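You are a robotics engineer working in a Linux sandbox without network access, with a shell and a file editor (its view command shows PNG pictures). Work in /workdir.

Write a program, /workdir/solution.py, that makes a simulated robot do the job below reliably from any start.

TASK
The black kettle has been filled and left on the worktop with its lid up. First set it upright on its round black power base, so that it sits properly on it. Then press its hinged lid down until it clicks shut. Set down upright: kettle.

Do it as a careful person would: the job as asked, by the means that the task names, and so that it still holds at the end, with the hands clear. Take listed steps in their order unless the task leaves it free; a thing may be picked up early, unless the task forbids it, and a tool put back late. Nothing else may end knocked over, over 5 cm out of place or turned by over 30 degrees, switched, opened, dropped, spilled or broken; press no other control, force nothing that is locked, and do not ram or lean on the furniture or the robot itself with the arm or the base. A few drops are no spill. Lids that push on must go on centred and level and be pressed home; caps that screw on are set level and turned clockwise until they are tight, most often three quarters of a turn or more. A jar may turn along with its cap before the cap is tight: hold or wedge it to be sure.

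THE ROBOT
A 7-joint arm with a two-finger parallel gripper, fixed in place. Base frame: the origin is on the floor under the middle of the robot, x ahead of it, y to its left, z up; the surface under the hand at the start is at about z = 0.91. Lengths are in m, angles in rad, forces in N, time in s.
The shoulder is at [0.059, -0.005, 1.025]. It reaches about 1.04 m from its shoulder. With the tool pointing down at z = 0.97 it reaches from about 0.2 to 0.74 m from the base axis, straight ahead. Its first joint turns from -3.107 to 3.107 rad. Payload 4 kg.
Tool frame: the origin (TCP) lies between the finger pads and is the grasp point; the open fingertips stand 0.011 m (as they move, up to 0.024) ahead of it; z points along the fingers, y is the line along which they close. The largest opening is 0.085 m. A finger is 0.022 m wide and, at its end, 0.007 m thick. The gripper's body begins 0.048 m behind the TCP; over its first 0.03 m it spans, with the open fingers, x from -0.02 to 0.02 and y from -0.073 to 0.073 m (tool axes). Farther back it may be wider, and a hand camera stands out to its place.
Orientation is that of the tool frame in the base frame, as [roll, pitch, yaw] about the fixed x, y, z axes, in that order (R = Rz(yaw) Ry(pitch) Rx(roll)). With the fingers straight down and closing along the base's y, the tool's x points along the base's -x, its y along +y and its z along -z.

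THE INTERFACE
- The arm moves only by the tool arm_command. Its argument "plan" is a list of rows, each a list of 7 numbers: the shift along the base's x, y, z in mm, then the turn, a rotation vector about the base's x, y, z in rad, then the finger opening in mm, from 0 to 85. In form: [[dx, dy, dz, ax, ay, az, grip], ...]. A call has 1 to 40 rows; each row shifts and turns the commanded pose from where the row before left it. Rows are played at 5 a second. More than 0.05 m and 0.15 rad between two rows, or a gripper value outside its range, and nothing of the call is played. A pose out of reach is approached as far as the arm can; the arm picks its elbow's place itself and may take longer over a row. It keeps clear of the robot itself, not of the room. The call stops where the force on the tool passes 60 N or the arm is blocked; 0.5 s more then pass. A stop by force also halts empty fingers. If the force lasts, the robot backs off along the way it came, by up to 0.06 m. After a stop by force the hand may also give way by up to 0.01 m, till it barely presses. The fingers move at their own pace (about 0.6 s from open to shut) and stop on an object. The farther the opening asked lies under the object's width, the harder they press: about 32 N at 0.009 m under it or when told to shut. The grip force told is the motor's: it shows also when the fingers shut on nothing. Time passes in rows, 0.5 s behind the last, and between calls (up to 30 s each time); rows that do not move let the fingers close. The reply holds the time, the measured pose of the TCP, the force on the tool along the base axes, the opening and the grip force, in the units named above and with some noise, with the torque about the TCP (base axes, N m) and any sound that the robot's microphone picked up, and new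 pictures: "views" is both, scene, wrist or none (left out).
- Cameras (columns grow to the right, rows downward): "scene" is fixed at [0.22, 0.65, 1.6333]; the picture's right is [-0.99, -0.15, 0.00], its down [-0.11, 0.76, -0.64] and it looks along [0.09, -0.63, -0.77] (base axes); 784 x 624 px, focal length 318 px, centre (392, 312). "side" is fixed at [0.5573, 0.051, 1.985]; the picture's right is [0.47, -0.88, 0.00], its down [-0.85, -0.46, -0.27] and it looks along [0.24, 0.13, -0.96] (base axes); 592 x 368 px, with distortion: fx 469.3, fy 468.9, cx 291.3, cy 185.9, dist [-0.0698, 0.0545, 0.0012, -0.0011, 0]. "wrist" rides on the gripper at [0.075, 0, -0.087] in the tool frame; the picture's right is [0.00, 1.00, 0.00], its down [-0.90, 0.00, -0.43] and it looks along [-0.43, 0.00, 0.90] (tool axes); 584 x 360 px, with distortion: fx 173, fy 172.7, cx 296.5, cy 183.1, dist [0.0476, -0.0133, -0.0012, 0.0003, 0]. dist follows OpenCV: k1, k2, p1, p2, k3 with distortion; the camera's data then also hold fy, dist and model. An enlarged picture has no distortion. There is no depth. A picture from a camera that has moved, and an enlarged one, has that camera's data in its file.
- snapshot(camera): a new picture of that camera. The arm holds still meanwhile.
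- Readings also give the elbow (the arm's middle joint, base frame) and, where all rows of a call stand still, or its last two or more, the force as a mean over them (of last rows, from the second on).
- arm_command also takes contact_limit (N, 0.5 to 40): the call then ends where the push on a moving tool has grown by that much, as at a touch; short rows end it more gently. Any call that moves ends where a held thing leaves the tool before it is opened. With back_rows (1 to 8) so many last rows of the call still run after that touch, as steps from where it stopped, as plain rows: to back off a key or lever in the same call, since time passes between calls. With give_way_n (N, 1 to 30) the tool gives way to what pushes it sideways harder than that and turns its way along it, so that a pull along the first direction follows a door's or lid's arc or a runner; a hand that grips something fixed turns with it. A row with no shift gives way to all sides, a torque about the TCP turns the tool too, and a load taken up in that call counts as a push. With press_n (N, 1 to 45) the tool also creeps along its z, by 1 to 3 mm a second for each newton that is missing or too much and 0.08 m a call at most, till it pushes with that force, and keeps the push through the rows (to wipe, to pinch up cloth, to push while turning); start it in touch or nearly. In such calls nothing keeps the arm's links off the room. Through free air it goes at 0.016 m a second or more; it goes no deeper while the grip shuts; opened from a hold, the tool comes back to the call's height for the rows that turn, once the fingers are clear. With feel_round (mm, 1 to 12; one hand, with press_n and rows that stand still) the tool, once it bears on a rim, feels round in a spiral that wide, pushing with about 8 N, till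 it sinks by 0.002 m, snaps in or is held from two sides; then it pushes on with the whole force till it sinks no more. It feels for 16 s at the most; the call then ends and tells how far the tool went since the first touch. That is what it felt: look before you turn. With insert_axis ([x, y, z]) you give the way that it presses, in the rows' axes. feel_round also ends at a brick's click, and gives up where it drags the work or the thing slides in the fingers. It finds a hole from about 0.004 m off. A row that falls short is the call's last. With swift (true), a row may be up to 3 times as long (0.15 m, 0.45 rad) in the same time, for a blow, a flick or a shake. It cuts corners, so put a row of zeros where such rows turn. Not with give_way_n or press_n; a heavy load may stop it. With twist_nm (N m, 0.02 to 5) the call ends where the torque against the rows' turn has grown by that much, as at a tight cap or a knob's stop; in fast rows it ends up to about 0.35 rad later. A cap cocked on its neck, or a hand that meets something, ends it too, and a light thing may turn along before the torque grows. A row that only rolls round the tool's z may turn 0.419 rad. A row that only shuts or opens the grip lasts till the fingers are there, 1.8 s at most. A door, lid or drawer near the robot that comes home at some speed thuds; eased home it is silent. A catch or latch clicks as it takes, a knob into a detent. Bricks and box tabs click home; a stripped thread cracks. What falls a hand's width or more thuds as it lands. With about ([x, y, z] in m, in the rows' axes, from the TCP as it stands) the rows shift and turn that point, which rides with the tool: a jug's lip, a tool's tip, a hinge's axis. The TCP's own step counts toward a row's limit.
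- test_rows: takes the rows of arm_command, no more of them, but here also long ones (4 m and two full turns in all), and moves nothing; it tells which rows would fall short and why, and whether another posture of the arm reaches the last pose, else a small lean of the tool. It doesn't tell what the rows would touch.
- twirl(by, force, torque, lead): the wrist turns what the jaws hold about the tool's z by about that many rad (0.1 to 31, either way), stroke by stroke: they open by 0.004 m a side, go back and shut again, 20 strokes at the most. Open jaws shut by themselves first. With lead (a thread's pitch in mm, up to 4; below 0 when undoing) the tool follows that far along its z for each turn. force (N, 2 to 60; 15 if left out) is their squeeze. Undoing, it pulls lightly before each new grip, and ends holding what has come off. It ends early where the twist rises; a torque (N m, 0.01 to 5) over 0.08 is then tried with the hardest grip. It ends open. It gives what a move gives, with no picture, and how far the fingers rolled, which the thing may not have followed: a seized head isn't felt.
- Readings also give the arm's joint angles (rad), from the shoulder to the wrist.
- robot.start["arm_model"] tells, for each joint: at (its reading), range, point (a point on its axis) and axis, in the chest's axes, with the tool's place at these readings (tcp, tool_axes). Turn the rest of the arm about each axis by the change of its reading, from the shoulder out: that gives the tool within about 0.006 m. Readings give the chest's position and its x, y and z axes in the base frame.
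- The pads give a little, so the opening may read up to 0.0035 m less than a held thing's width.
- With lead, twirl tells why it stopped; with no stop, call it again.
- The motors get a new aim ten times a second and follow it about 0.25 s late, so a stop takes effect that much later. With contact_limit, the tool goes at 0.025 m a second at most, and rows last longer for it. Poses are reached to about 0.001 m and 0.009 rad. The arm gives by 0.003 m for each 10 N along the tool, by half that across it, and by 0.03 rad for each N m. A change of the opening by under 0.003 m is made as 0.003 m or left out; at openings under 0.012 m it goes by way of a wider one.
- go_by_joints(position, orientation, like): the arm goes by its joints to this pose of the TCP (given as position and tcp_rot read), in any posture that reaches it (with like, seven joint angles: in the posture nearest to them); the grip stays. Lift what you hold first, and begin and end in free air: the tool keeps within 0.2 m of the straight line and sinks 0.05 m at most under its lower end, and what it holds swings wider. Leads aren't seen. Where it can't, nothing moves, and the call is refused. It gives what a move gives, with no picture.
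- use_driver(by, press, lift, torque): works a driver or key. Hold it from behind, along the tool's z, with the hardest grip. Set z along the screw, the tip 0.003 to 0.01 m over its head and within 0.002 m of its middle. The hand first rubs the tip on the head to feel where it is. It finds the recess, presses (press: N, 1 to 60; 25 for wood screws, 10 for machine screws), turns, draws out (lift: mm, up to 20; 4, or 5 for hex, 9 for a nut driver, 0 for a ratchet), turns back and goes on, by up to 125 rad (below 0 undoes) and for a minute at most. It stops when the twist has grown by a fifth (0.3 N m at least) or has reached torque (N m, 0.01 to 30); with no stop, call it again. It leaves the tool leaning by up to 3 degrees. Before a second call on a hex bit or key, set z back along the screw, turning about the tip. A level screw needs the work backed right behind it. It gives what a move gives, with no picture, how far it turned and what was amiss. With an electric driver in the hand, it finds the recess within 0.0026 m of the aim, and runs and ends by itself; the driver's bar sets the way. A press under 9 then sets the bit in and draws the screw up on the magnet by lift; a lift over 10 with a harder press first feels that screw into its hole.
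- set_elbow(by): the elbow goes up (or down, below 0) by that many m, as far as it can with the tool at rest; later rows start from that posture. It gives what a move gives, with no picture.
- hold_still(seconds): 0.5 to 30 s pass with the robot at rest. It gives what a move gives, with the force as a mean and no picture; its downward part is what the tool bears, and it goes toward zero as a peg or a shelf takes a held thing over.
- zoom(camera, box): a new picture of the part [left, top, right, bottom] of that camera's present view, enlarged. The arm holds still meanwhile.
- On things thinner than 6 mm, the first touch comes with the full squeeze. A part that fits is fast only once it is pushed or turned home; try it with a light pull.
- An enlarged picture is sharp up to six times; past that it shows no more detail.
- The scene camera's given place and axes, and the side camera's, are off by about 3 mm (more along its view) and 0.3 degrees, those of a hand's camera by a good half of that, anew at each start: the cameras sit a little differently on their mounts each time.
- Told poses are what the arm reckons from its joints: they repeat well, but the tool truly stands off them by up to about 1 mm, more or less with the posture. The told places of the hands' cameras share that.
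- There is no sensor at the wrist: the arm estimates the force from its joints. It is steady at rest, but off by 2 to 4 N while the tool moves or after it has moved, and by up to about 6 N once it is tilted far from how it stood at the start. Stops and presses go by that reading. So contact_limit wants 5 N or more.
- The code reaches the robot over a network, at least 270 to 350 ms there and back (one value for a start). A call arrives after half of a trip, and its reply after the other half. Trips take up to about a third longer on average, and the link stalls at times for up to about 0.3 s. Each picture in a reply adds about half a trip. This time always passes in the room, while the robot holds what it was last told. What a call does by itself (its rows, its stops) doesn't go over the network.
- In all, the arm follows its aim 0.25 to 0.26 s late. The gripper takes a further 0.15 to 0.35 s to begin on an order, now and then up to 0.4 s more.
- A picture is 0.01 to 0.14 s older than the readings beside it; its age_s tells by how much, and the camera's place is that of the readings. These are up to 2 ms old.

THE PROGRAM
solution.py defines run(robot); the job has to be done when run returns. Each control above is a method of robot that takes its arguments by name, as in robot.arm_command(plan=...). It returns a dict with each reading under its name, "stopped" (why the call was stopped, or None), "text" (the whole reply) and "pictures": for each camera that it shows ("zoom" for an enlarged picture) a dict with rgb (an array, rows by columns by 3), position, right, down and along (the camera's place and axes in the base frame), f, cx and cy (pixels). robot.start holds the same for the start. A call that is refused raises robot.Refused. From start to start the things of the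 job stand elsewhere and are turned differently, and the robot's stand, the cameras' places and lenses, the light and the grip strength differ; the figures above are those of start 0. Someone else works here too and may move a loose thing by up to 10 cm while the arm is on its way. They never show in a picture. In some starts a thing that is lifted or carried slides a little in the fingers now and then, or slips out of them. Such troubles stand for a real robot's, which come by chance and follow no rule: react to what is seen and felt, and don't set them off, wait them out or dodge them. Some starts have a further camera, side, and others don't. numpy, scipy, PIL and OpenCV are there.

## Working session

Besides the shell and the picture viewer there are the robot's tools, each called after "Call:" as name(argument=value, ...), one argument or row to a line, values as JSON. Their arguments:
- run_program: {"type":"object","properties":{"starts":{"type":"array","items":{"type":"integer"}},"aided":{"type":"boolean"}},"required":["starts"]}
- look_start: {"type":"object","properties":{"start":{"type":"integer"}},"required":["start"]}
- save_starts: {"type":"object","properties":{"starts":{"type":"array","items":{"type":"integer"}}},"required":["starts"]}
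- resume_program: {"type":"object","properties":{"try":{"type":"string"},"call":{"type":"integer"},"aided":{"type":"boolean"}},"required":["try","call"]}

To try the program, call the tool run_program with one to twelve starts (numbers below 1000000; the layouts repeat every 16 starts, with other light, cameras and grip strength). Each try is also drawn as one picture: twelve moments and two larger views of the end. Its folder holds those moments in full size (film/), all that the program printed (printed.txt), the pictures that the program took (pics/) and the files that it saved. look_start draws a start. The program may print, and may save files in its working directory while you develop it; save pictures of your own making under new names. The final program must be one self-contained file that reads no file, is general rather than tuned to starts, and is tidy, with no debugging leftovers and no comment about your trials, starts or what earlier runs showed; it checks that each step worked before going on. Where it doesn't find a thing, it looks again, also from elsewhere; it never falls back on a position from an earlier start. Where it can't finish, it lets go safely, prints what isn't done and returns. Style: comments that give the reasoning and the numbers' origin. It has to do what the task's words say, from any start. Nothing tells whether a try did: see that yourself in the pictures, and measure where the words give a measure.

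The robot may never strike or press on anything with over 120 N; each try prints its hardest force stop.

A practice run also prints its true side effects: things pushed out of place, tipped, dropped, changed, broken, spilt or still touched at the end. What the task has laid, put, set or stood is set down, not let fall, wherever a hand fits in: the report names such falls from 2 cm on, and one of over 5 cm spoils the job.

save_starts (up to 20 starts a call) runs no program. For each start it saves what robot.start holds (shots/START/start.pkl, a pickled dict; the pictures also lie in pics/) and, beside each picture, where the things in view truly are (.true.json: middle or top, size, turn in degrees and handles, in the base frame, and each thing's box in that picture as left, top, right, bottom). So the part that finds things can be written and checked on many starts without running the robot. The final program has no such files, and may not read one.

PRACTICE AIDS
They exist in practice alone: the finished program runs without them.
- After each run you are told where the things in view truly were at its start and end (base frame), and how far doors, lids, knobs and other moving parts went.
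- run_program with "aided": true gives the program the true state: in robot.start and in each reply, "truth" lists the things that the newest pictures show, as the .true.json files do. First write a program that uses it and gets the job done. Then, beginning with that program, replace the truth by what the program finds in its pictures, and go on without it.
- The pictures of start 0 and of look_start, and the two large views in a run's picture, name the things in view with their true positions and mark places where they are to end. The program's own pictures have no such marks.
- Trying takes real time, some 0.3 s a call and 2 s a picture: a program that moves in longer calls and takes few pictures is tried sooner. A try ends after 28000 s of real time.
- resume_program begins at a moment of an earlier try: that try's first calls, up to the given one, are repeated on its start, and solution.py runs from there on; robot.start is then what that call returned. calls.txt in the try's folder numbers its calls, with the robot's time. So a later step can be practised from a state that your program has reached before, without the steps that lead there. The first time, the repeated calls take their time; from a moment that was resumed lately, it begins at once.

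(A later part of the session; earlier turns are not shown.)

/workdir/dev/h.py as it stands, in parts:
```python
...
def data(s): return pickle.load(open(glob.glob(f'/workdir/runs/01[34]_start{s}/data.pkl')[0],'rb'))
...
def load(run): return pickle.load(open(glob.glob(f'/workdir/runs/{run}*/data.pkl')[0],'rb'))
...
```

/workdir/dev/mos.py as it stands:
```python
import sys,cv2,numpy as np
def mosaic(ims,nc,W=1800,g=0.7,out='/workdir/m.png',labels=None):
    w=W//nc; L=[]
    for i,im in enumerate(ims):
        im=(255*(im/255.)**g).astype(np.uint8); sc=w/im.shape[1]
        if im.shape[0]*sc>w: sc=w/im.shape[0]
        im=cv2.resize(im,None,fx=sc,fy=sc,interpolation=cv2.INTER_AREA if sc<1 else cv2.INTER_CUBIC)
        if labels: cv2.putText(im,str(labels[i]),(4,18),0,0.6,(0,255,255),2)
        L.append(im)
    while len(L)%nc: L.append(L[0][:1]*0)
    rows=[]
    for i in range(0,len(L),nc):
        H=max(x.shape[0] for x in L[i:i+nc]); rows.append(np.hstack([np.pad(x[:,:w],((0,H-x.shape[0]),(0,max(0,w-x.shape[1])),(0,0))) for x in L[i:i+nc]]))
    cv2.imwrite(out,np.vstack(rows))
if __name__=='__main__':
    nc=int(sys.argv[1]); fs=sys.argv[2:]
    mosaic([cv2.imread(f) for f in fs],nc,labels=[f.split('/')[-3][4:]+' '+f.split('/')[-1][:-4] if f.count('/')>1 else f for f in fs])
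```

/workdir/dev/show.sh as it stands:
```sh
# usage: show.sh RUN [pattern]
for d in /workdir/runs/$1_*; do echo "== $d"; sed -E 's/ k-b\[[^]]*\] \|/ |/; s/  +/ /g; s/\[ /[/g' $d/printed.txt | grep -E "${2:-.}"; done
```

Call:
run_program(
  starts=[2,13,14],
  aided=true,
)

```text
start 2: the program crashed; ended at 205 s after 97 calls; force stops 0; side effects: kettle lid is still touched; picture: runs/019_start2/film.png
truly, at the start (base frame, m): kettle middle [0.625, 0.229, 1.008], turned 119.0 degrees; kettle base top [0.805, -0.117, 0.927], turned 55.0 degrees; kettle lid middle [0.614, 0.248, 1.166], turned to 81.9 degrees (shut 0.0, open 82.0); hob power key middle [0.332, -0.028, 0.916], slid to -0.0 (shut 0.0, open 0.002); hob minus key middle [0.303, -0.056, 0.916], slid to -0.0 (shut 0.0, open 0.002); hob plus key middle [0.275, -0.084, 0.916], slid to -0.0 (shut 0.0, open 0.002); kettle switch middle [0.697, 0.297, 0.932], turned to -0.0 degrees (shut 0.0, open 14.0); pan lid middle [0.403, -0.233, 1.021], turned -135.0 degrees; dryer water tank middle [0.636, 0.131, 0.762], slid to 0.0 (shut 0.0, open 0.26); hob one zone key middle [0.233, -0.127, 0.916], slid to -0.0 (shut 0.0, open 0.002); saucepan middle [0.387, -0.287, 0.967], turned -107.0 degrees; dryer dial middle [0.336, -0.008, 0.762], turned to 0.0 degrees (shut 0.0, open 300.0); kettle cord middle [0.819, -0.138, 1.03]; pan lid middle [0.608, -0.29, 1.031], turned -135.0 degrees; hob two zone key middle [0.204, -0.155, 0.916], slid to -0.0 (shut 0.0, open 0.002); kettle base middle [0.805, -0.117, 0.921], turned 55.0 degrees
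truly, at the end (base frame, m): kettle middle [0.624, 0.233, 1.008], turned 119.0 degrees; kettle base top [0.805, -0.117, 0.927], turned 55.0 degrees; kettle lid middle [0.637, 0.208, 1.109], turned to -0.0 degrees (shut 0.0, open 82.0); kettle switch middle [0.696, 0.301, 0.932], turned to 0.0 degrees (shut 0.0, open 14.0); toaster browning dial middle [0.892, 0.119, 0.948], turned to 100.0 degrees (shut 0.0, open 250.0); toaster cancel button middle [0.937, 0.159, 0.948], slid to -0.0 (shut 0.0, open 0.002); toaster lever middle [0.98, 0.073, 1.037], slid to -0.0 (shut 0.0, open 0.076); coffee cup middle [1.013, 0.253, 1.159], turned 89.0 degrees; kettle cord middle [0.819, -0.138, 1.03]; dryer water tank middle [0.636, 0.131, 0.762], slid to 0.0 (shut 0.0, open 0.26); coffee cup middle [1.012, 0.256, 1.018], turned 82.0 degrees; kettle base middle [0.805, -0.117, 0.921], turned 55.0 degrees; toaster middle [1.002, 0.052, 1.005], turned -135.0 degrees; hob power key middle [0.332, -0.028, 0.916], slid to -0.0 (shut 0.0, open 0.002); coffee cup middle [1.062, 0.302, 1.158], turned -52.0 degrees
truly, parts that move: kettle lid turns from 0 (shut) to 82 (open) degrees: 81.9 at the start, -0 to 81.9 on the way, -0 at the end; hob power key slides from 0 (shut) to 2 (open) mm: -0 at the start, -0 to -0 on the way, -0 at the end; hob minus key slides from 0 (shut) to 2 (open) mm: -0 at the start, -0 to -0 on the way, -0 at the end; hob plus key slides from 0 (shut) to 2 (open) mm: -0 at the start, -0 to -0 on the way, -0 at the end; kettle switch turns from 0 (shut) to 14 (open) degrees: -0 at the start, -0 to -0 on the way, 0 at the end; dryer water tank slides from 0 (shut) to 260 (open) mm: 0 at the start, 0 to 0 on the way, 0 at the end; hob one zone key slides from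 0 (shut) to 2 (open) mm: -0 at the start, -0 to -0 on the way, -0 at the end; dryer dial turns from 0 (shut) to 300 (open) degrees: 0 at the start, 0 to 0 on the way, 0 at the end
173.7 swivelled K [637 206 910] y119 ln[0. 0.] s0.68 B s0.49 k-b[-169  322    0] | eK[-3  1 -1] ey-0.4 eB[1 1] T k-b[-166  322    1] ln[ 0.9 -0.5] by55 lid82 | F[-1  1  1] g23.9/29 q[ 0.8  0.4  0.1  1.9  1.4  0.4 -1.8]
191.7 pushed    K [637 206 910] y119 ln[0. 0.] s0.68 B s0.49 k-b[-169  322    0] | eK[-3  0  0] ey-0.4 eB[1 1] T k-b[-165  323    0] ln[-0.   0.1] by55 lid3 | F[0 1 0] g0.0/21 q[-0.3  0.1 -0.4  2.1  1.1 -0.4 -0.9]
   STOP stopped in row 12: the force on the tool changed by as much as was asked; the commanded po
197.3 press     1.79 1.8
199.1 press     1.59 4.4
201.1 press     1.09 7.3
202.9 press     0.89 8.5
    heard: click 204.7
Traceback (most recent call last):
  File "solution.py", line 800, in run
    try: _run(robot)
         ~~~~^^^^^^^
  File "solution.py", line 756, in run
    job.shut_lid()
    ~~~~~~~~~~~~^^
  File "solution.py", line 737, in shut_lid
    self.log('pressed', arm.clicked, (arm.tcp[2] - knob[0][2]) * 1000, arm.force[2] - rest)
    ~~~~~~~~^^^^^^^^^^^^^^^^^^^^^^^^^^^^^^^^^^^^^^^^^^^^^^^^^^^^^^^^^^^^^^^^^^^^^^^^^^^^^^^
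  File "solution.py", line 787, in _log
    s = '%5.1f %-9s %s' % (r['time'], tag, ' '.join(str(np.round(x, 2).tolist()) for x in a))
                                           ~~~~~~~~^^^^^^^^^^^^^^^^^^^^^^^^^^^^^^^^^^^^^^^^^
  File "solution.py", line 787, in <genexpr>
    s = '%5.1f %-9s %s' % (r['time'], tag, ' '.join(str(np.round(x, 2).tolist()) for x in a))
                                                        ~~~~~~~~^^^^^^
numpy._core._exceptions._UFuncOutputCastingError: Cannot cast ufunc 'multiply' output from dtype('float64') to dtype('bool') with casting rule 'same_kind'

start 13: the program ran to its end; ended at 99 s after 52 calls; force stops 0; side effects: none; picture: runs/019_start13/film.png
truly, at the start (base frame, m): kettle middle [0.68, 0.1, 1.008], turned 157.0 degrees; kettle base top [0.887, -0.221, 0.927], turned 52.0 degrees; kettle lid middle [0.659, 0.108, 1.166], turned to 81.9 degrees (shut 0.0, open 82.0); hob power key middle [0.367, -0.063, 0.916], slid to -0.0 (shut 0.0, open 0.002); hob minus key middle [0.339, -0.091, 0.916], slid to -0.0 (shut 0.0, open 0.002); hob plus key middle [0.31, -0.12, 0.916], slid to -0.0 (shut 0.0, open 0.002); hob one zone key middle [0.268, -0.162, 0.916], slid to -0.0 (shut 0.0, open 0.002); pan lid middle [0.438, -0.269, 1.021], turned -135.0 degrees; hob two zone key middle [0.24, -0.19, 0.916], slid to -0.0 (shut 0.0, open 0.002); hob three zone key middle [0.211, -0.218, 0.916], slid to -0.0 (shut 0.0, open 0.002); saucepan middle [0.422, -0.322, 0.967], turned -107.0 degrees; dryer dial middle [0.371, -0.043, 0.762], turned to 0.0 degrees (shut 0.0, open 300.0); hob four zone key middle [0.183, -0.247, 0.916], slid to -0.0 (shut 0.0, open 0.002); kettle switch middle [0.695, 0.198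, 0.932], turned to -0.0 degrees (shut 0.0, open 14.0); pan lid middle [0.643, -0.325, 1.031], turned -135.0 degrees
truly, at the end (base frame, m): kettle middle [0.879, -0.183, 1.029], turned 149.0 degrees; kettle base top [0.888, -0.221, 0.927], turned 52.0 degrees; kettle lid middle [0.853, -0.182, 1.187], turned to 81.8 degrees (shut 0.0, open 82.0); pan lid middle [0.643, -0.325, 1.031], turned -135.0 degrees; pan lid middle [0.438, -0.269, 1.021], turned -135.0 degrees; stew pan middle [0.643, -0.325, 0.964], turned -135.0 degrees; kettle cord middle [0.864, -0.228, 1.022]; kettle plug middle [0.981, -0.254, 1.2], turned -135.0 degrees; saucepan middle [0.422, -0.322, 0.967], turned -107.0 degrees; grease filter flap middle [0.571, -0.458, 1.543], turned to 0.4 degrees (shut 0.0, open 70.0); kettle socket switch middle [1.023, -0.222, 1.2], turned to 16.0 degrees (shut 0.0, open 16.0)
truly, parts that move: kettle lid turns from 0 (shut) to 82 (open) degrees: 81.9 at the start, 81.8 to 82 on the way, 81.8 at the end; hob power key slides from 0 (shut) to 2 (open) mm: -0 at the start, -0 to -0 on the way, -0 at the end; hob minus key slides from 0 (shut) to 2 (open) mm: -0 at the start, -0 to -0 on the way, -0 at the end; hob plus key slides from 0 (shut) to 2 (open) mm: -0 at the start, -0 to -0 on the way, -0 at the end; hob one zone key slides from 0 (shut) to 2 (open) mm: -0 at the start, -0 to -0 on the way, -0 at the end; hob two zone key slides from 0 (shut) to 2 (open) mm: -0 at the start, -0 to -0 on the way, -0 at the end; hob three zone key slides from 0 (shut) to 2 (open) mm: -0 at the start, -0 to -0 on the way, -0 at the end; dryer dial turns from 0 (shut) to 300 (open) degrees: 0 at the start, 0 to 0 on the way, 0 at the end
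  309    0] ln[0.  0.2] by52 lid82 | F[-1  3 -1] g85.2/0
 24.3 cord      866 [3.47, 2.53]
 24.3 base      K [711  87 910] y157 ln[0. 0.] s0.60 B s0.59 k-b[-178  307    0] | eK[ 2 -2  0] ey0.0 eB[2 1] T k-b[-178  309    0] ln[0.  0.2] by52 lid82 | F[-2  4 -1] g85.2/0
 24.3 route     [-102, 166, 140] [-31, 95, 145] [31, 31, 145] [0, 0, 125]
 35.7 ready     K [709  89 910] y157 ln[0. 0.] s0.67 B s0.59 k-b[-180  309    0] | eK[0 1 0] ey-0.0 eB[2 1] T k-b[-178  309    0] ln[0.  0.2] by52 lid82 | F[-1  0 -2] g47.3/0 q[-0.5  0.6 -0.1  1.8 -1.1  1.2  2.6]
 49.7 hold      K [712  95 945] y159 ln[1.3 1.1] s0.69 B s0.32 k-b[-175  311   35] | eK[ 0  2 -2] ey0.0 eB[0 5] T k-b[-175  315   37] ln[1.3 1. ] by52 lid82 | F[  0   0 -16] g45.1/20
 53.5 hold      K [750  25 940] y150 ln[0.3 0.4] s0.66 B s0.34 k-b[-136  239   30] | eK[ 2  3 -2] ey0.5 eB[-1  7] T k-b[-139  243   32] ln[-0. -0.] by52 lid82 | F[  0   0 -17] g45.1/20
 58.5 hold      K [787 -47 940] y141 ln[-0.4  0.3] s0.70 B s0.00 k-b[-99 167  30] | eK[ 2  3 -3] ey0.3 eB[-1  7] T k-b[-102  172   33] ln[-0.5  0.1] by52 lid82 | F[  0  -1 -15] g45.1/20
 64.0 hold      K [ 855 -118  942] y145 ln[0.6 0.5] s0.59 B s0.33 k-b[-33  99  32] | eK[2 0 1] ey-0.2 eB[1 4] T k-b[-34 103  31] ln[-0.2  0.4] by52 lid82 | F[ -1   0 -17] g45.1/20
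 68.2 hold      K [ 919 -185  934] y145 ln[0.2 0.1] s0.66 B s0.51 k-b[29 36 24] | eK[-2 -1  1] ey-1.4 eB[ 4 -1] T k-b[34 36 23] ln[0.1 0.6] by51 lid82 | F[ -2   2 -11] g44.4/18
 72.2 hold      K [ 892 -223  935] y126 ln[ 0.5 -2.4] s0.35 B s0.53 k-b[ 4  4 25] | eK[-29 -30   2] ey-15.9 eB[ 0 -7] T k-b[34 26 22] ln[0.3 2.2] by51 lid82 | F[  0   4 -14] g44.4/18
 75.6 hold      K [ 885 -232  937] y128 ln[ 0.5 -4.2] s0.32 B s0.52 k-b[ 0 -2 27] | eK[-29 -34   3] ey-18.8 eB[ -2 -11] T k-b[27 21 24] ln[ 0.1 -0.1] by51 lid82 | F[  0   2 -14] g43.2/18
 78.8 hold      K [ 890 -228  951] y130 ln[0.9 0.2] s0.18 B s0.54 k-b[ 7  1 41] | eK[-12 -26  13] ey-17.5 eB[-3 -8] T k-b[15 18 28] ln[-2.4 -2.8] by51 lid82 | F[  0   2 -14] g43.7/19
   STOP stopped in row 9: the force on the tool changed by as much as was asked; the commanded pos
 82.4 down      K [ 892 -229  946] y129 ln[2.8 1.6] s0.18 B s0.54 k-b[ 9 -1 36] | eK[-18 -30  11] ey-20.2 eB[-4 -7] T k-b[22 22 25] ln[ 0.8 -1.5] by52 lid82 | F[ 0  0 -9] g42.7/18
 98.2 seated?   K [ 898 -237  939] y133 ln[ 4.6 -1.1] s0.21 B s0.48 k-b[  7 -13  29] | eK[-13 -44   8] ey-15.8 eB[ 2 -3] T k-b[23 28 22] ln[0.6 4.2] by52 lid82 | F[-2  3 -2] g46.3/0
 98.2 top       0.41

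start 14: the program ran to its end; ended at 104 s after 56 calls; force stops 0; side effects: none; picture: runs/019_start14/film.png
truly, at the start (base frame, m): kettle middle [0.71, 0.178, 1.008], turned 108.0 degrees; kettle base top [0.823, -0.149, 0.927], turned 58.0 degrees; kettle lid middle [0.703, 0.199, 1.166], turned to 81.9 degrees (shut 0.0, open 82.0); hob power key middle [0.332, -0.098, 0.916], slid to -0.0 (shut 0.0, open 0.002); hob minus key middle [0.303, -0.127, 0.916], slid to -0.0 (shut 0.0, open 0.002); hob plus key middle [0.275, -0.155, 0.916], slid to -0.0 (shut 0.0, open 0.002); dryer water tank middle [0.636, 0.06, 0.762], slid to 0.0 (shut 0.0, open 0.26); pan lid middle [0.403, -0.304, 1.021], turned -135.0 degrees; kettle switch middle [0.794, 0.231, 0.932], turned to -0.0 degrees (shut 0.0, open 14.0); dryer dial middle [0.336, -0.079, 0.762], turned to 0.0 degrees (shut 0.0, open 300.0); hob one zone key middle [0.233, -0.197, 0.916], slid to -0.0 (shut 0.0, open 0.002); kettle cord middle [0.827, -0.192, 1.03]; saucepan middle [0.387, -0.357, 0.967], turned -107.0 degrees; toaster browning dial middle [0.892, 0.048, 0.948], turned to 100.0 degrees (shut 0.0, open 250.0); kettle base middle [0.823, -0.149, 0.921], turned 58.0 degrees; pan lid middle [0.608, -0.361, 1.031], turned -135.0 degrees
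truly, at the end (base frame, m): kettle middle [0.808, -0.129, 1.025], turned 135.0 degrees; kettle base top [0.823, -0.151, 0.927], turned 60.0 degrees; kettle lid middle [0.79, -0.113, 1.183], turned to 81.8 degrees (shut 0.0, open 82.0); tea cupboard door middle [0.862, 0.03, 1.702], turned to -0.0 degrees (shut 0.0, open 92.0); grease filter flap middle [0.536, -0.494, 1.543], turned to 0.4 degrees (shut 0.0, open 70.0); kettle plug middle [0.945, -0.289, 1.2], turned -135.0 degrees
truly, parts that move: kettle lid turns from 0 (shut) to 82 (open) degrees: 81.9 at the start, 81.8 to 82 on the way, 81.8 at the end; hob power key slides from 0 (shut) to 2 (open) mm: -0 at the start, -0 to -0 on the way, -0 at the end; hob minus key slides from 0 (shut) to 2 (open) mm: -0 at the start, -0 to -0 on the way, -0 at the end; hob plus key slides from 0 (shut) to 2 (open) mm: -0 at the start, -0 to -0 on the way, -0 at the end; dryer water tank slides from 0 (shut) to 260 (open) mm: 0 at the start, 0 to 0 on the way, 0 at the end; kettle switch turns from 0 (shut) to 14 (open) degrees: -0 at the start, -0 to -0 on the way, 0 at the end; dryer dial turns from 0 (shut) to 300 (open) degrees: 0 at the start, 0 to 0 on the way, 0 at the end; hob one zone key slides from 0 (shut) to 2 (open) mm: -0 at the start, -0 to -0 on the way, -0 at the end
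95, 145] [31, 31, 145] [0, 0, 125]
 30.1 ready     K [719 150 910] y108 ln[ 0. -0.] s0.61 B s0.65 k-b[-104  298    0] | eK[0 2 0] ey0.2 eB[0 1] T k-b[-103  297    0] ln[ 0.1 -0.1] by58 lid82 | F[2 0 0] g47.3/0 q[ 0.2  0.4 -0.4  2.2  2.6  0.5 -2.3]
 45.1 hold      K [719 147 949] y108 ln[ 2.1 -0.7] s0.53 B s0.70 k-b[-108  299   39] | eK[-1  0  1] ey-0.8 eB[ 4 -2] T k-b[-103  296   37] ln[ 2.3 -0.5] by58 lid82 | F[  2   1 -16] g44.4/19
 50.9 hold      K [721  66 941] y127 ln[ 0.5 -0.7] s0.58 B s0.73 k-b[-104  216   31] | eK[-1 -1  3] ey-0.2 eB[ 3 -1] T k-b[-101  216   28] ln[-0.  -0.1] by58 lid82 | F[  2   1 -14] g44.7/20
 55.0 hold      K [722  14 940] y140 ln[-0.3  0.4] s0.54 B s0.54 k-b[-103  162   30] | eK[0 2 2] ey0.5 eB[2 1] T k-b[-101  161   28] ln[-0.5  0. ] by58 lid82 | F[  0   1 -16] g44.7/20
 60.6 hold      K [797 -49 939] y148 ln[ 0.6 -0.4] s0.55 B s0.44 k-b[-25  98  29] | eK[3 3 2] ey2.4 eB[-1  3] T k-b[-29  97  27] ln[-0.5 -0.1] by58 lid82 | F[  1   2 -16] g44.7/20
 65.6 hold      K [ 849 -120  938] y142 ln[-0.3 -0.6] s0.71 B s0.69 k-b[25 31 28] | eK[-1 -2  3] ey-0.9 eB[ 1 -3] T k-b[27 31 25] ln[-1.2 -0. ] by58 lid82 | F[  1   1 -15] g44.7/20
 69.6 hold      K [ 833 -147  936] y127 ln[0.5 3.1] s0.68 B s0.62 k-b[ 8  6 26] | eK[-3 -2  2] ey-1.3 eB[ 2 -4] T k-b[13  4 24] ln[0.1 3.8] by58 lid82 | F[  1   1 -15] g44.4/25
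 72.7 hold      K [ 831 -149  937] y130 ln[0. 1.] s0.69 B s0.63 k-b[ 6  5 27] | eK[-3 -2  1] ey-0.9 eB[ 2 -4] T k-b[10  2 26] ln[-0.3  1.7] by58 lid82 | F[  1   2 -16] g44.4/25
 75.3 hold      K [ 828 -151  938] y131 ln[-0.   0.7] s0.67 B s0.64 k-b[ 3  3 28] | eK[-2 -1  1] ey-0.8 eB[ 2 -4] T k-b[ 7  0 27] ln[-0.1  1.1] by59 lid82 | F[  1   2 -16] g44.4/25
 78.0 hold      K [ 829 -152  938] y132 ln[0.2 0.6] s0.68 B s0.64 k-b[ 2  3 28] | eK[-1 -2  3] ey-1.3 eB[ 4 -4] T k-b[ 7  0 26] ln[-0.2  1.1] by60 lid82 | F[  1   2 -16] g44.4/25
 81.4 hold      K [ 830 -153  938] y133 ln[-0.3  0.5] s0.66 B s0.64 k-b[ 3  2 28] | eK[-1 -1  2] ey-1.0 eB[ 4 -4] T k-b[ 8 -1 26] ln[-0.5  1.1] by60 lid82 | F[  1   3 -16] g44.4/25
   STOP stopped in row 11: the force on the tool changed by as much as was asked; the commanded po
 85.5 down      K [ 831 -155  930] y133 ln[1.3 0.4] s0.66 B s0.64 k-b[ 4  0 20] | eK[-3 -4  2] ey-2.7 eB[ 4 -4] T k-b[11 -1 18] ln[1.6 0.8] by60 lid82 | F[ -1   2 -10] g43.5/16
   STOP the arm was blocked (hand on something outside); the commanded pose is now the measured on
Not done: the arm cannot get to where it would look from
```

```bash
cd /workdir && sed -i 's/str(np.round(x, 2).tolist())/str(np.round(np.array(x) * 1.0, 2).tolist())/' dev/hook.py; sh dev/show.sh 019 'swivel|find|cord' | head -20 | cut -c1-150; python3 dev/mos.py 4 $(ls runs/019_start13/pics/*zoom.png | tail -12 | sed -n '2~2p') $(ls runs/019_start14/pics/*zoom.png | tail -12 | sed -n '2~4p') runs/019_start14/film/{09,10,11}*
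```

```text
== /workdir/runs/019_start13
 20.2 find 1.43 0.6 0.6
 24.3 cord 866 [3.47, 2.53]
== /workdir/runs/019_start14
 16.5 find 1.43 0.49 0.33
 20.6 cord 1042 [-11.16, -14.86]
== /workdir/runs/019_start2
 17.4 find 1.43 0.57 0.51
 17.4 swivel 0.0 70.0 40.0
 34.8 swivelled K [637 202 910] y119 ln[0. 0.] s0.68 B s0.49 | eK[-3 0 -1] ey-0.5 eB[1 1] T k-b[-165 319 1] ln[0.6 -0.3] by55 lid82 | F[-2 1 0] g23.7/
 46.5 find 1.43 0.56 0.53
 46.5 swivel 0.0 70.0 40.0
 63.3 swivelled K [637 203 910] y119 ln[0. 0.] s0.68 B s0.49 | eK[-3 -1 -1] ey-0.5 eB[1 1] T k-b[-165 320 1] ln[0.6 -0.4] by55 lid82 | F[-2 1 0] g23.9
 74.1 find 1.43 0.56 0.53
 74.1 swivel 0.0 70.0 40.0
 90.8 swivelled K [637 204 910] y119 ln[0. 0.] s0.68 B s0.49 | eK[-3 1 -1] ey-0.6 eB[1 1] T k-b[-165 320 1] ln[0.9 -0.5] by55 lid82 | F[0 0 0] g23.7/2
101.6 find 1.43 0.55 0.54
101.6 swivel 0.0 70.0 40.0
118.3 swivelled K [637 204 910] y119 ln[0. 0.] s0.68 B s0.49 | eK[-2 0 -1] ey-0.1 eB[1 1] T k-b[-166 321 1] ln[0.5 -0.5] by55 lid82 | F[0 0 1] g23.9/2
129.3 find 1.43 0.55 0.51
```

View /workdir/m.png

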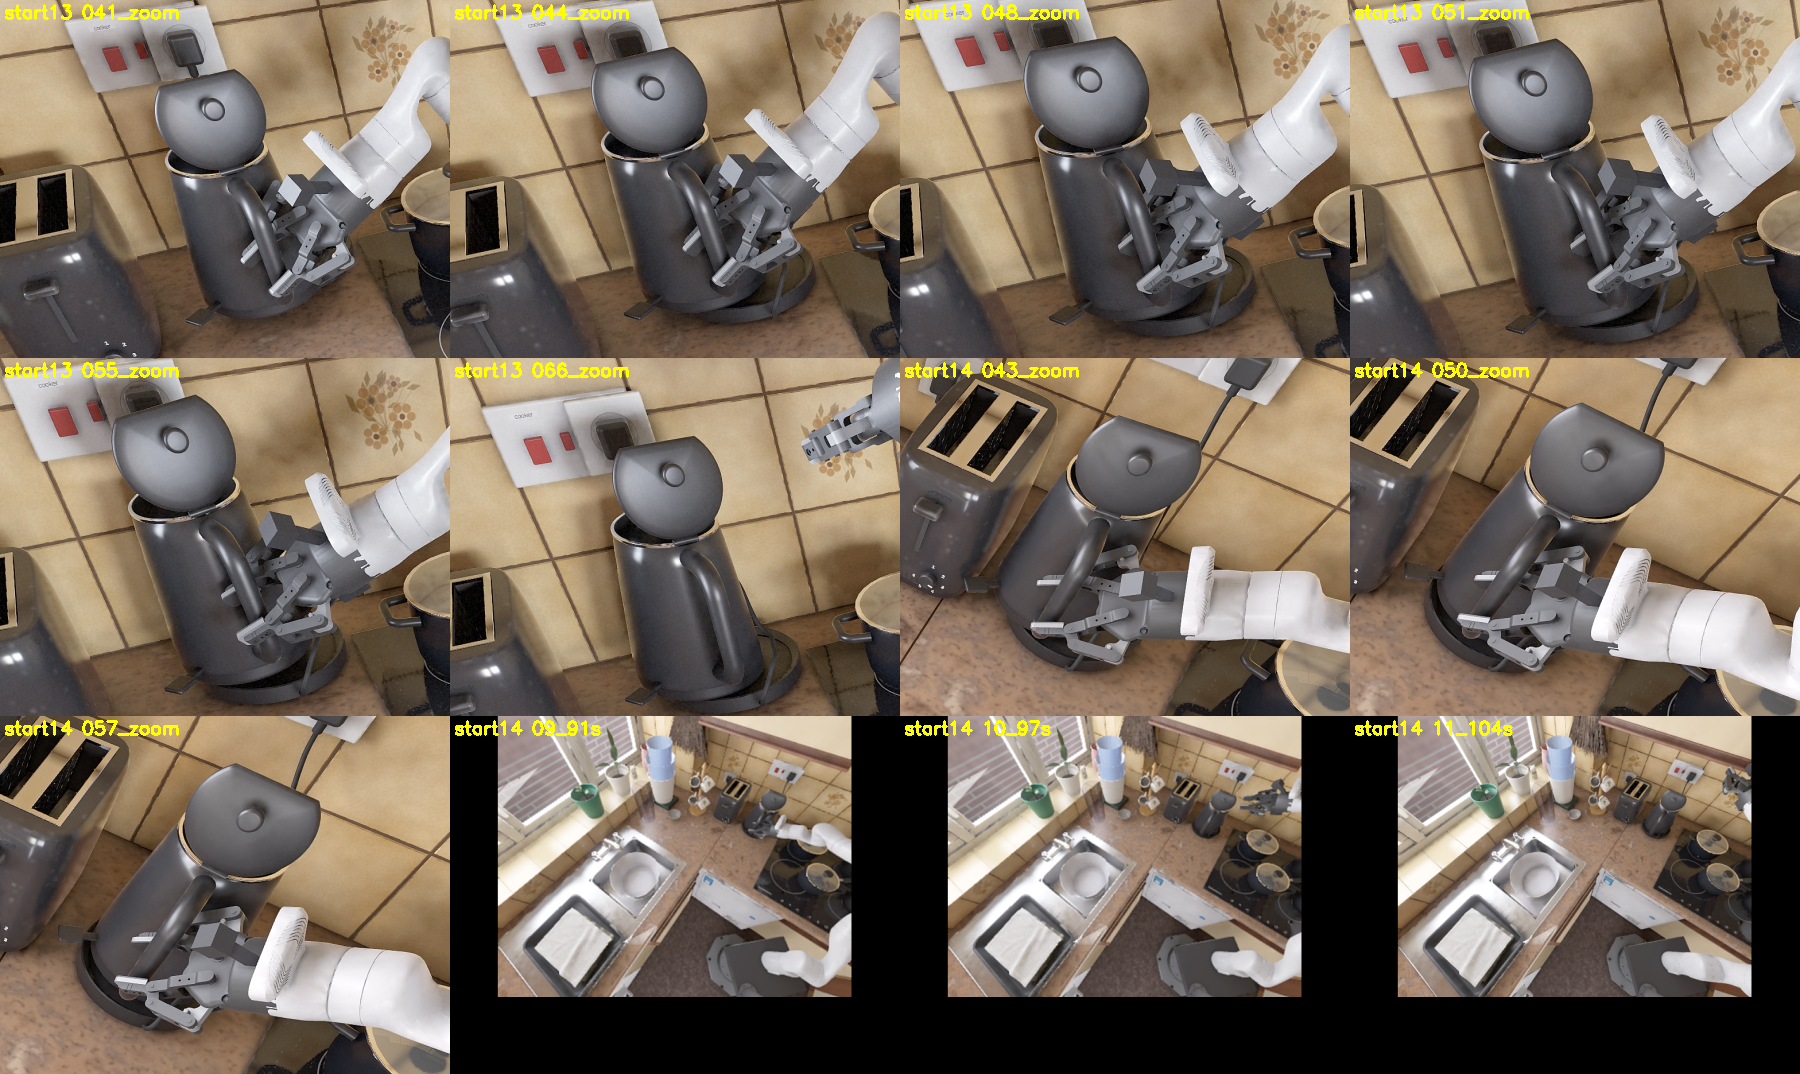

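```bash
cd /workdir && python3 - <<'EOF'
import pickle,numpy as np,glob
np.set_printoptions(precision=3,suppress=True,linewidth=200)
s=pickle.load(open('shots/14/start.pkl','rb')); m=s['arm_model']
print(np.array(m['range']),np.array(m['axis']),np.array(m['point']),m['at'])
D=pickle.load(open('runs/019_start14/data.pkl','rb')); T=D[-1]['truth']
for k,t in T.items():
    if any(w in k for w in ('flap','cupboard','hood','toaster','stew','plug','socket','cord','cooker')): print(k,{a:b for a,b in t.items() if a in('centre','size','yaw','top','pivot')})
EOF
tail -5 runs/019_start14/calls.txt; cat dev/kin.py
```

```text
[[-3.054  3.054]
 [-2.199  2.199]
 [-3.054  3.054]
 [ 0.035  2.531]
 [-3.054  3.054]
 [-2.042  2.042]
 [-3.054  3.054]] [[ 0.     0.     1.   ]
 [ 0.342  0.94   0.   ]
 [-0.359  0.131 -0.924]
 [-0.366  0.891  0.268]
 [-0.93  -0.362 -0.067]
 [-0.362  0.932  0.001]
 [ 0.002 -0.     1.   ]] [[ 0.06   0.    -0.128]
 [ 0.058 -0.005  0.   ]
 [ 0.132 -0.038  0.194]
 [ 0.205 -0.06   0.391]
 [ 0.396  0.021  0.406]
 [ 0.495  0.059  0.413]
 [ 0.494  0.059  0.246]] [-0.34889, 0.392, -0.77789, 1.2151, 0.27122, 1.63939, 2.77071]
kettle cord {'centre': [0.817, -0.207, 1.031]}
stew pan {'centre': [0.608, -0.361, 0.964], 'size': [0.238, 0.164, 0.095], 'yaw': -135.0}
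toaster browning dial {'centre': [0.892, 0.048, 0.948], 'pivot': [0.896, 0.044, 0.948]}
toaster lever {'centre': [0.98, 0.003, 1.037]}
toaster {'centre': [1.002, -0.019, 1.005], 'size': [0.16, 0.24, 0.19], 'yaw': -135.0}
toaster cancel button {'centre': [0.937, 0.088, 0.948]}
kettle plug {'centre': [0.945, -0.289, 1.2], 'size': [0.036, 0.04, 0.043], 'yaw': -135.0}
kettle socket switch {'centre': [0.988, -0.258, 1.2], 'pivot': [0.988, -0.259, 1.2]}
cooker isolator switch {'centre': [1.012, -0.234, 1.195], 'pivot': [1.012, -0.234, 1.195]}
52 89.2 s arm_command
53 91.2 s arm_command
54 93.8 s arm_command
55 96.7 s arm_command
56 103.3 s go_by_joints
import numpy as np,pickle
from scipy.spatial.transform import Rotation as Rot
np.set_printoptions(precision=3,suppress=True,linewidth=200)
class Kin:
    def __init__(s,m,chest=(0,0,1.0249)):
        s.at=np.array(m['at']); s.lim=np.array(m['range']); s.P=np.array(m['point'])+chest; s.A=np.array(m['axis']); s.A/=np.linalg.norm(s.A,axis=1)[:,None]
        s.tcp=np.array(m['tcp'])+chest; s.R0=np.array(m['tool_axes']).T
    def fk(s,q):
        R=np.eye(3); t=np.zeros(3); P=[];A=[]
        for i in range(7):
            P.append(R@s.P[i]+t); A.append(R@s.A[i])
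            r=Rot.from_rotvec(s.A[i]*(q[i]-s.at[i])).as_matrix()
            t=t+R@(s.P[i]-r@s.P[i]); R=R@r
        return R@s.tcp+t,R@s.R0,np.array(P),np.array(A)
    def jac(s,q):
        p,R,P,A=s.fk(q); return p,R,np.vstack([np.cross(A,p-P).T,A.T])
    def ik(s,p,R,q0=None,ref=None):
        b=np.arctan2(p[1],p[0])
        ref=np.array([b,0.6,0,1.3,0,0.8,0.]) if ref is None else ref
        q=ref.copy() if q0 is None else np.array(q0,float)
        w=np.array([0,0,1,0,0.05,0,0.02])
        for it in range(300):
            pp,RR,J=s.jac(q); e=np.r_[p-pp,Rot.from_matrix(R@RR.T).as_rotvec()]
            Jp=J.T@np.linalg.inv(J@J.T+1e-4*np.eye(6))
            dq=Jp@e+0.3*(np.eye(7)-Jp@J)@(w*(ref-q))*(it<280)
            q+=dq*min(1,0.2/np.abs(dq).max())
        return q,np.linalg.norm(e)
```

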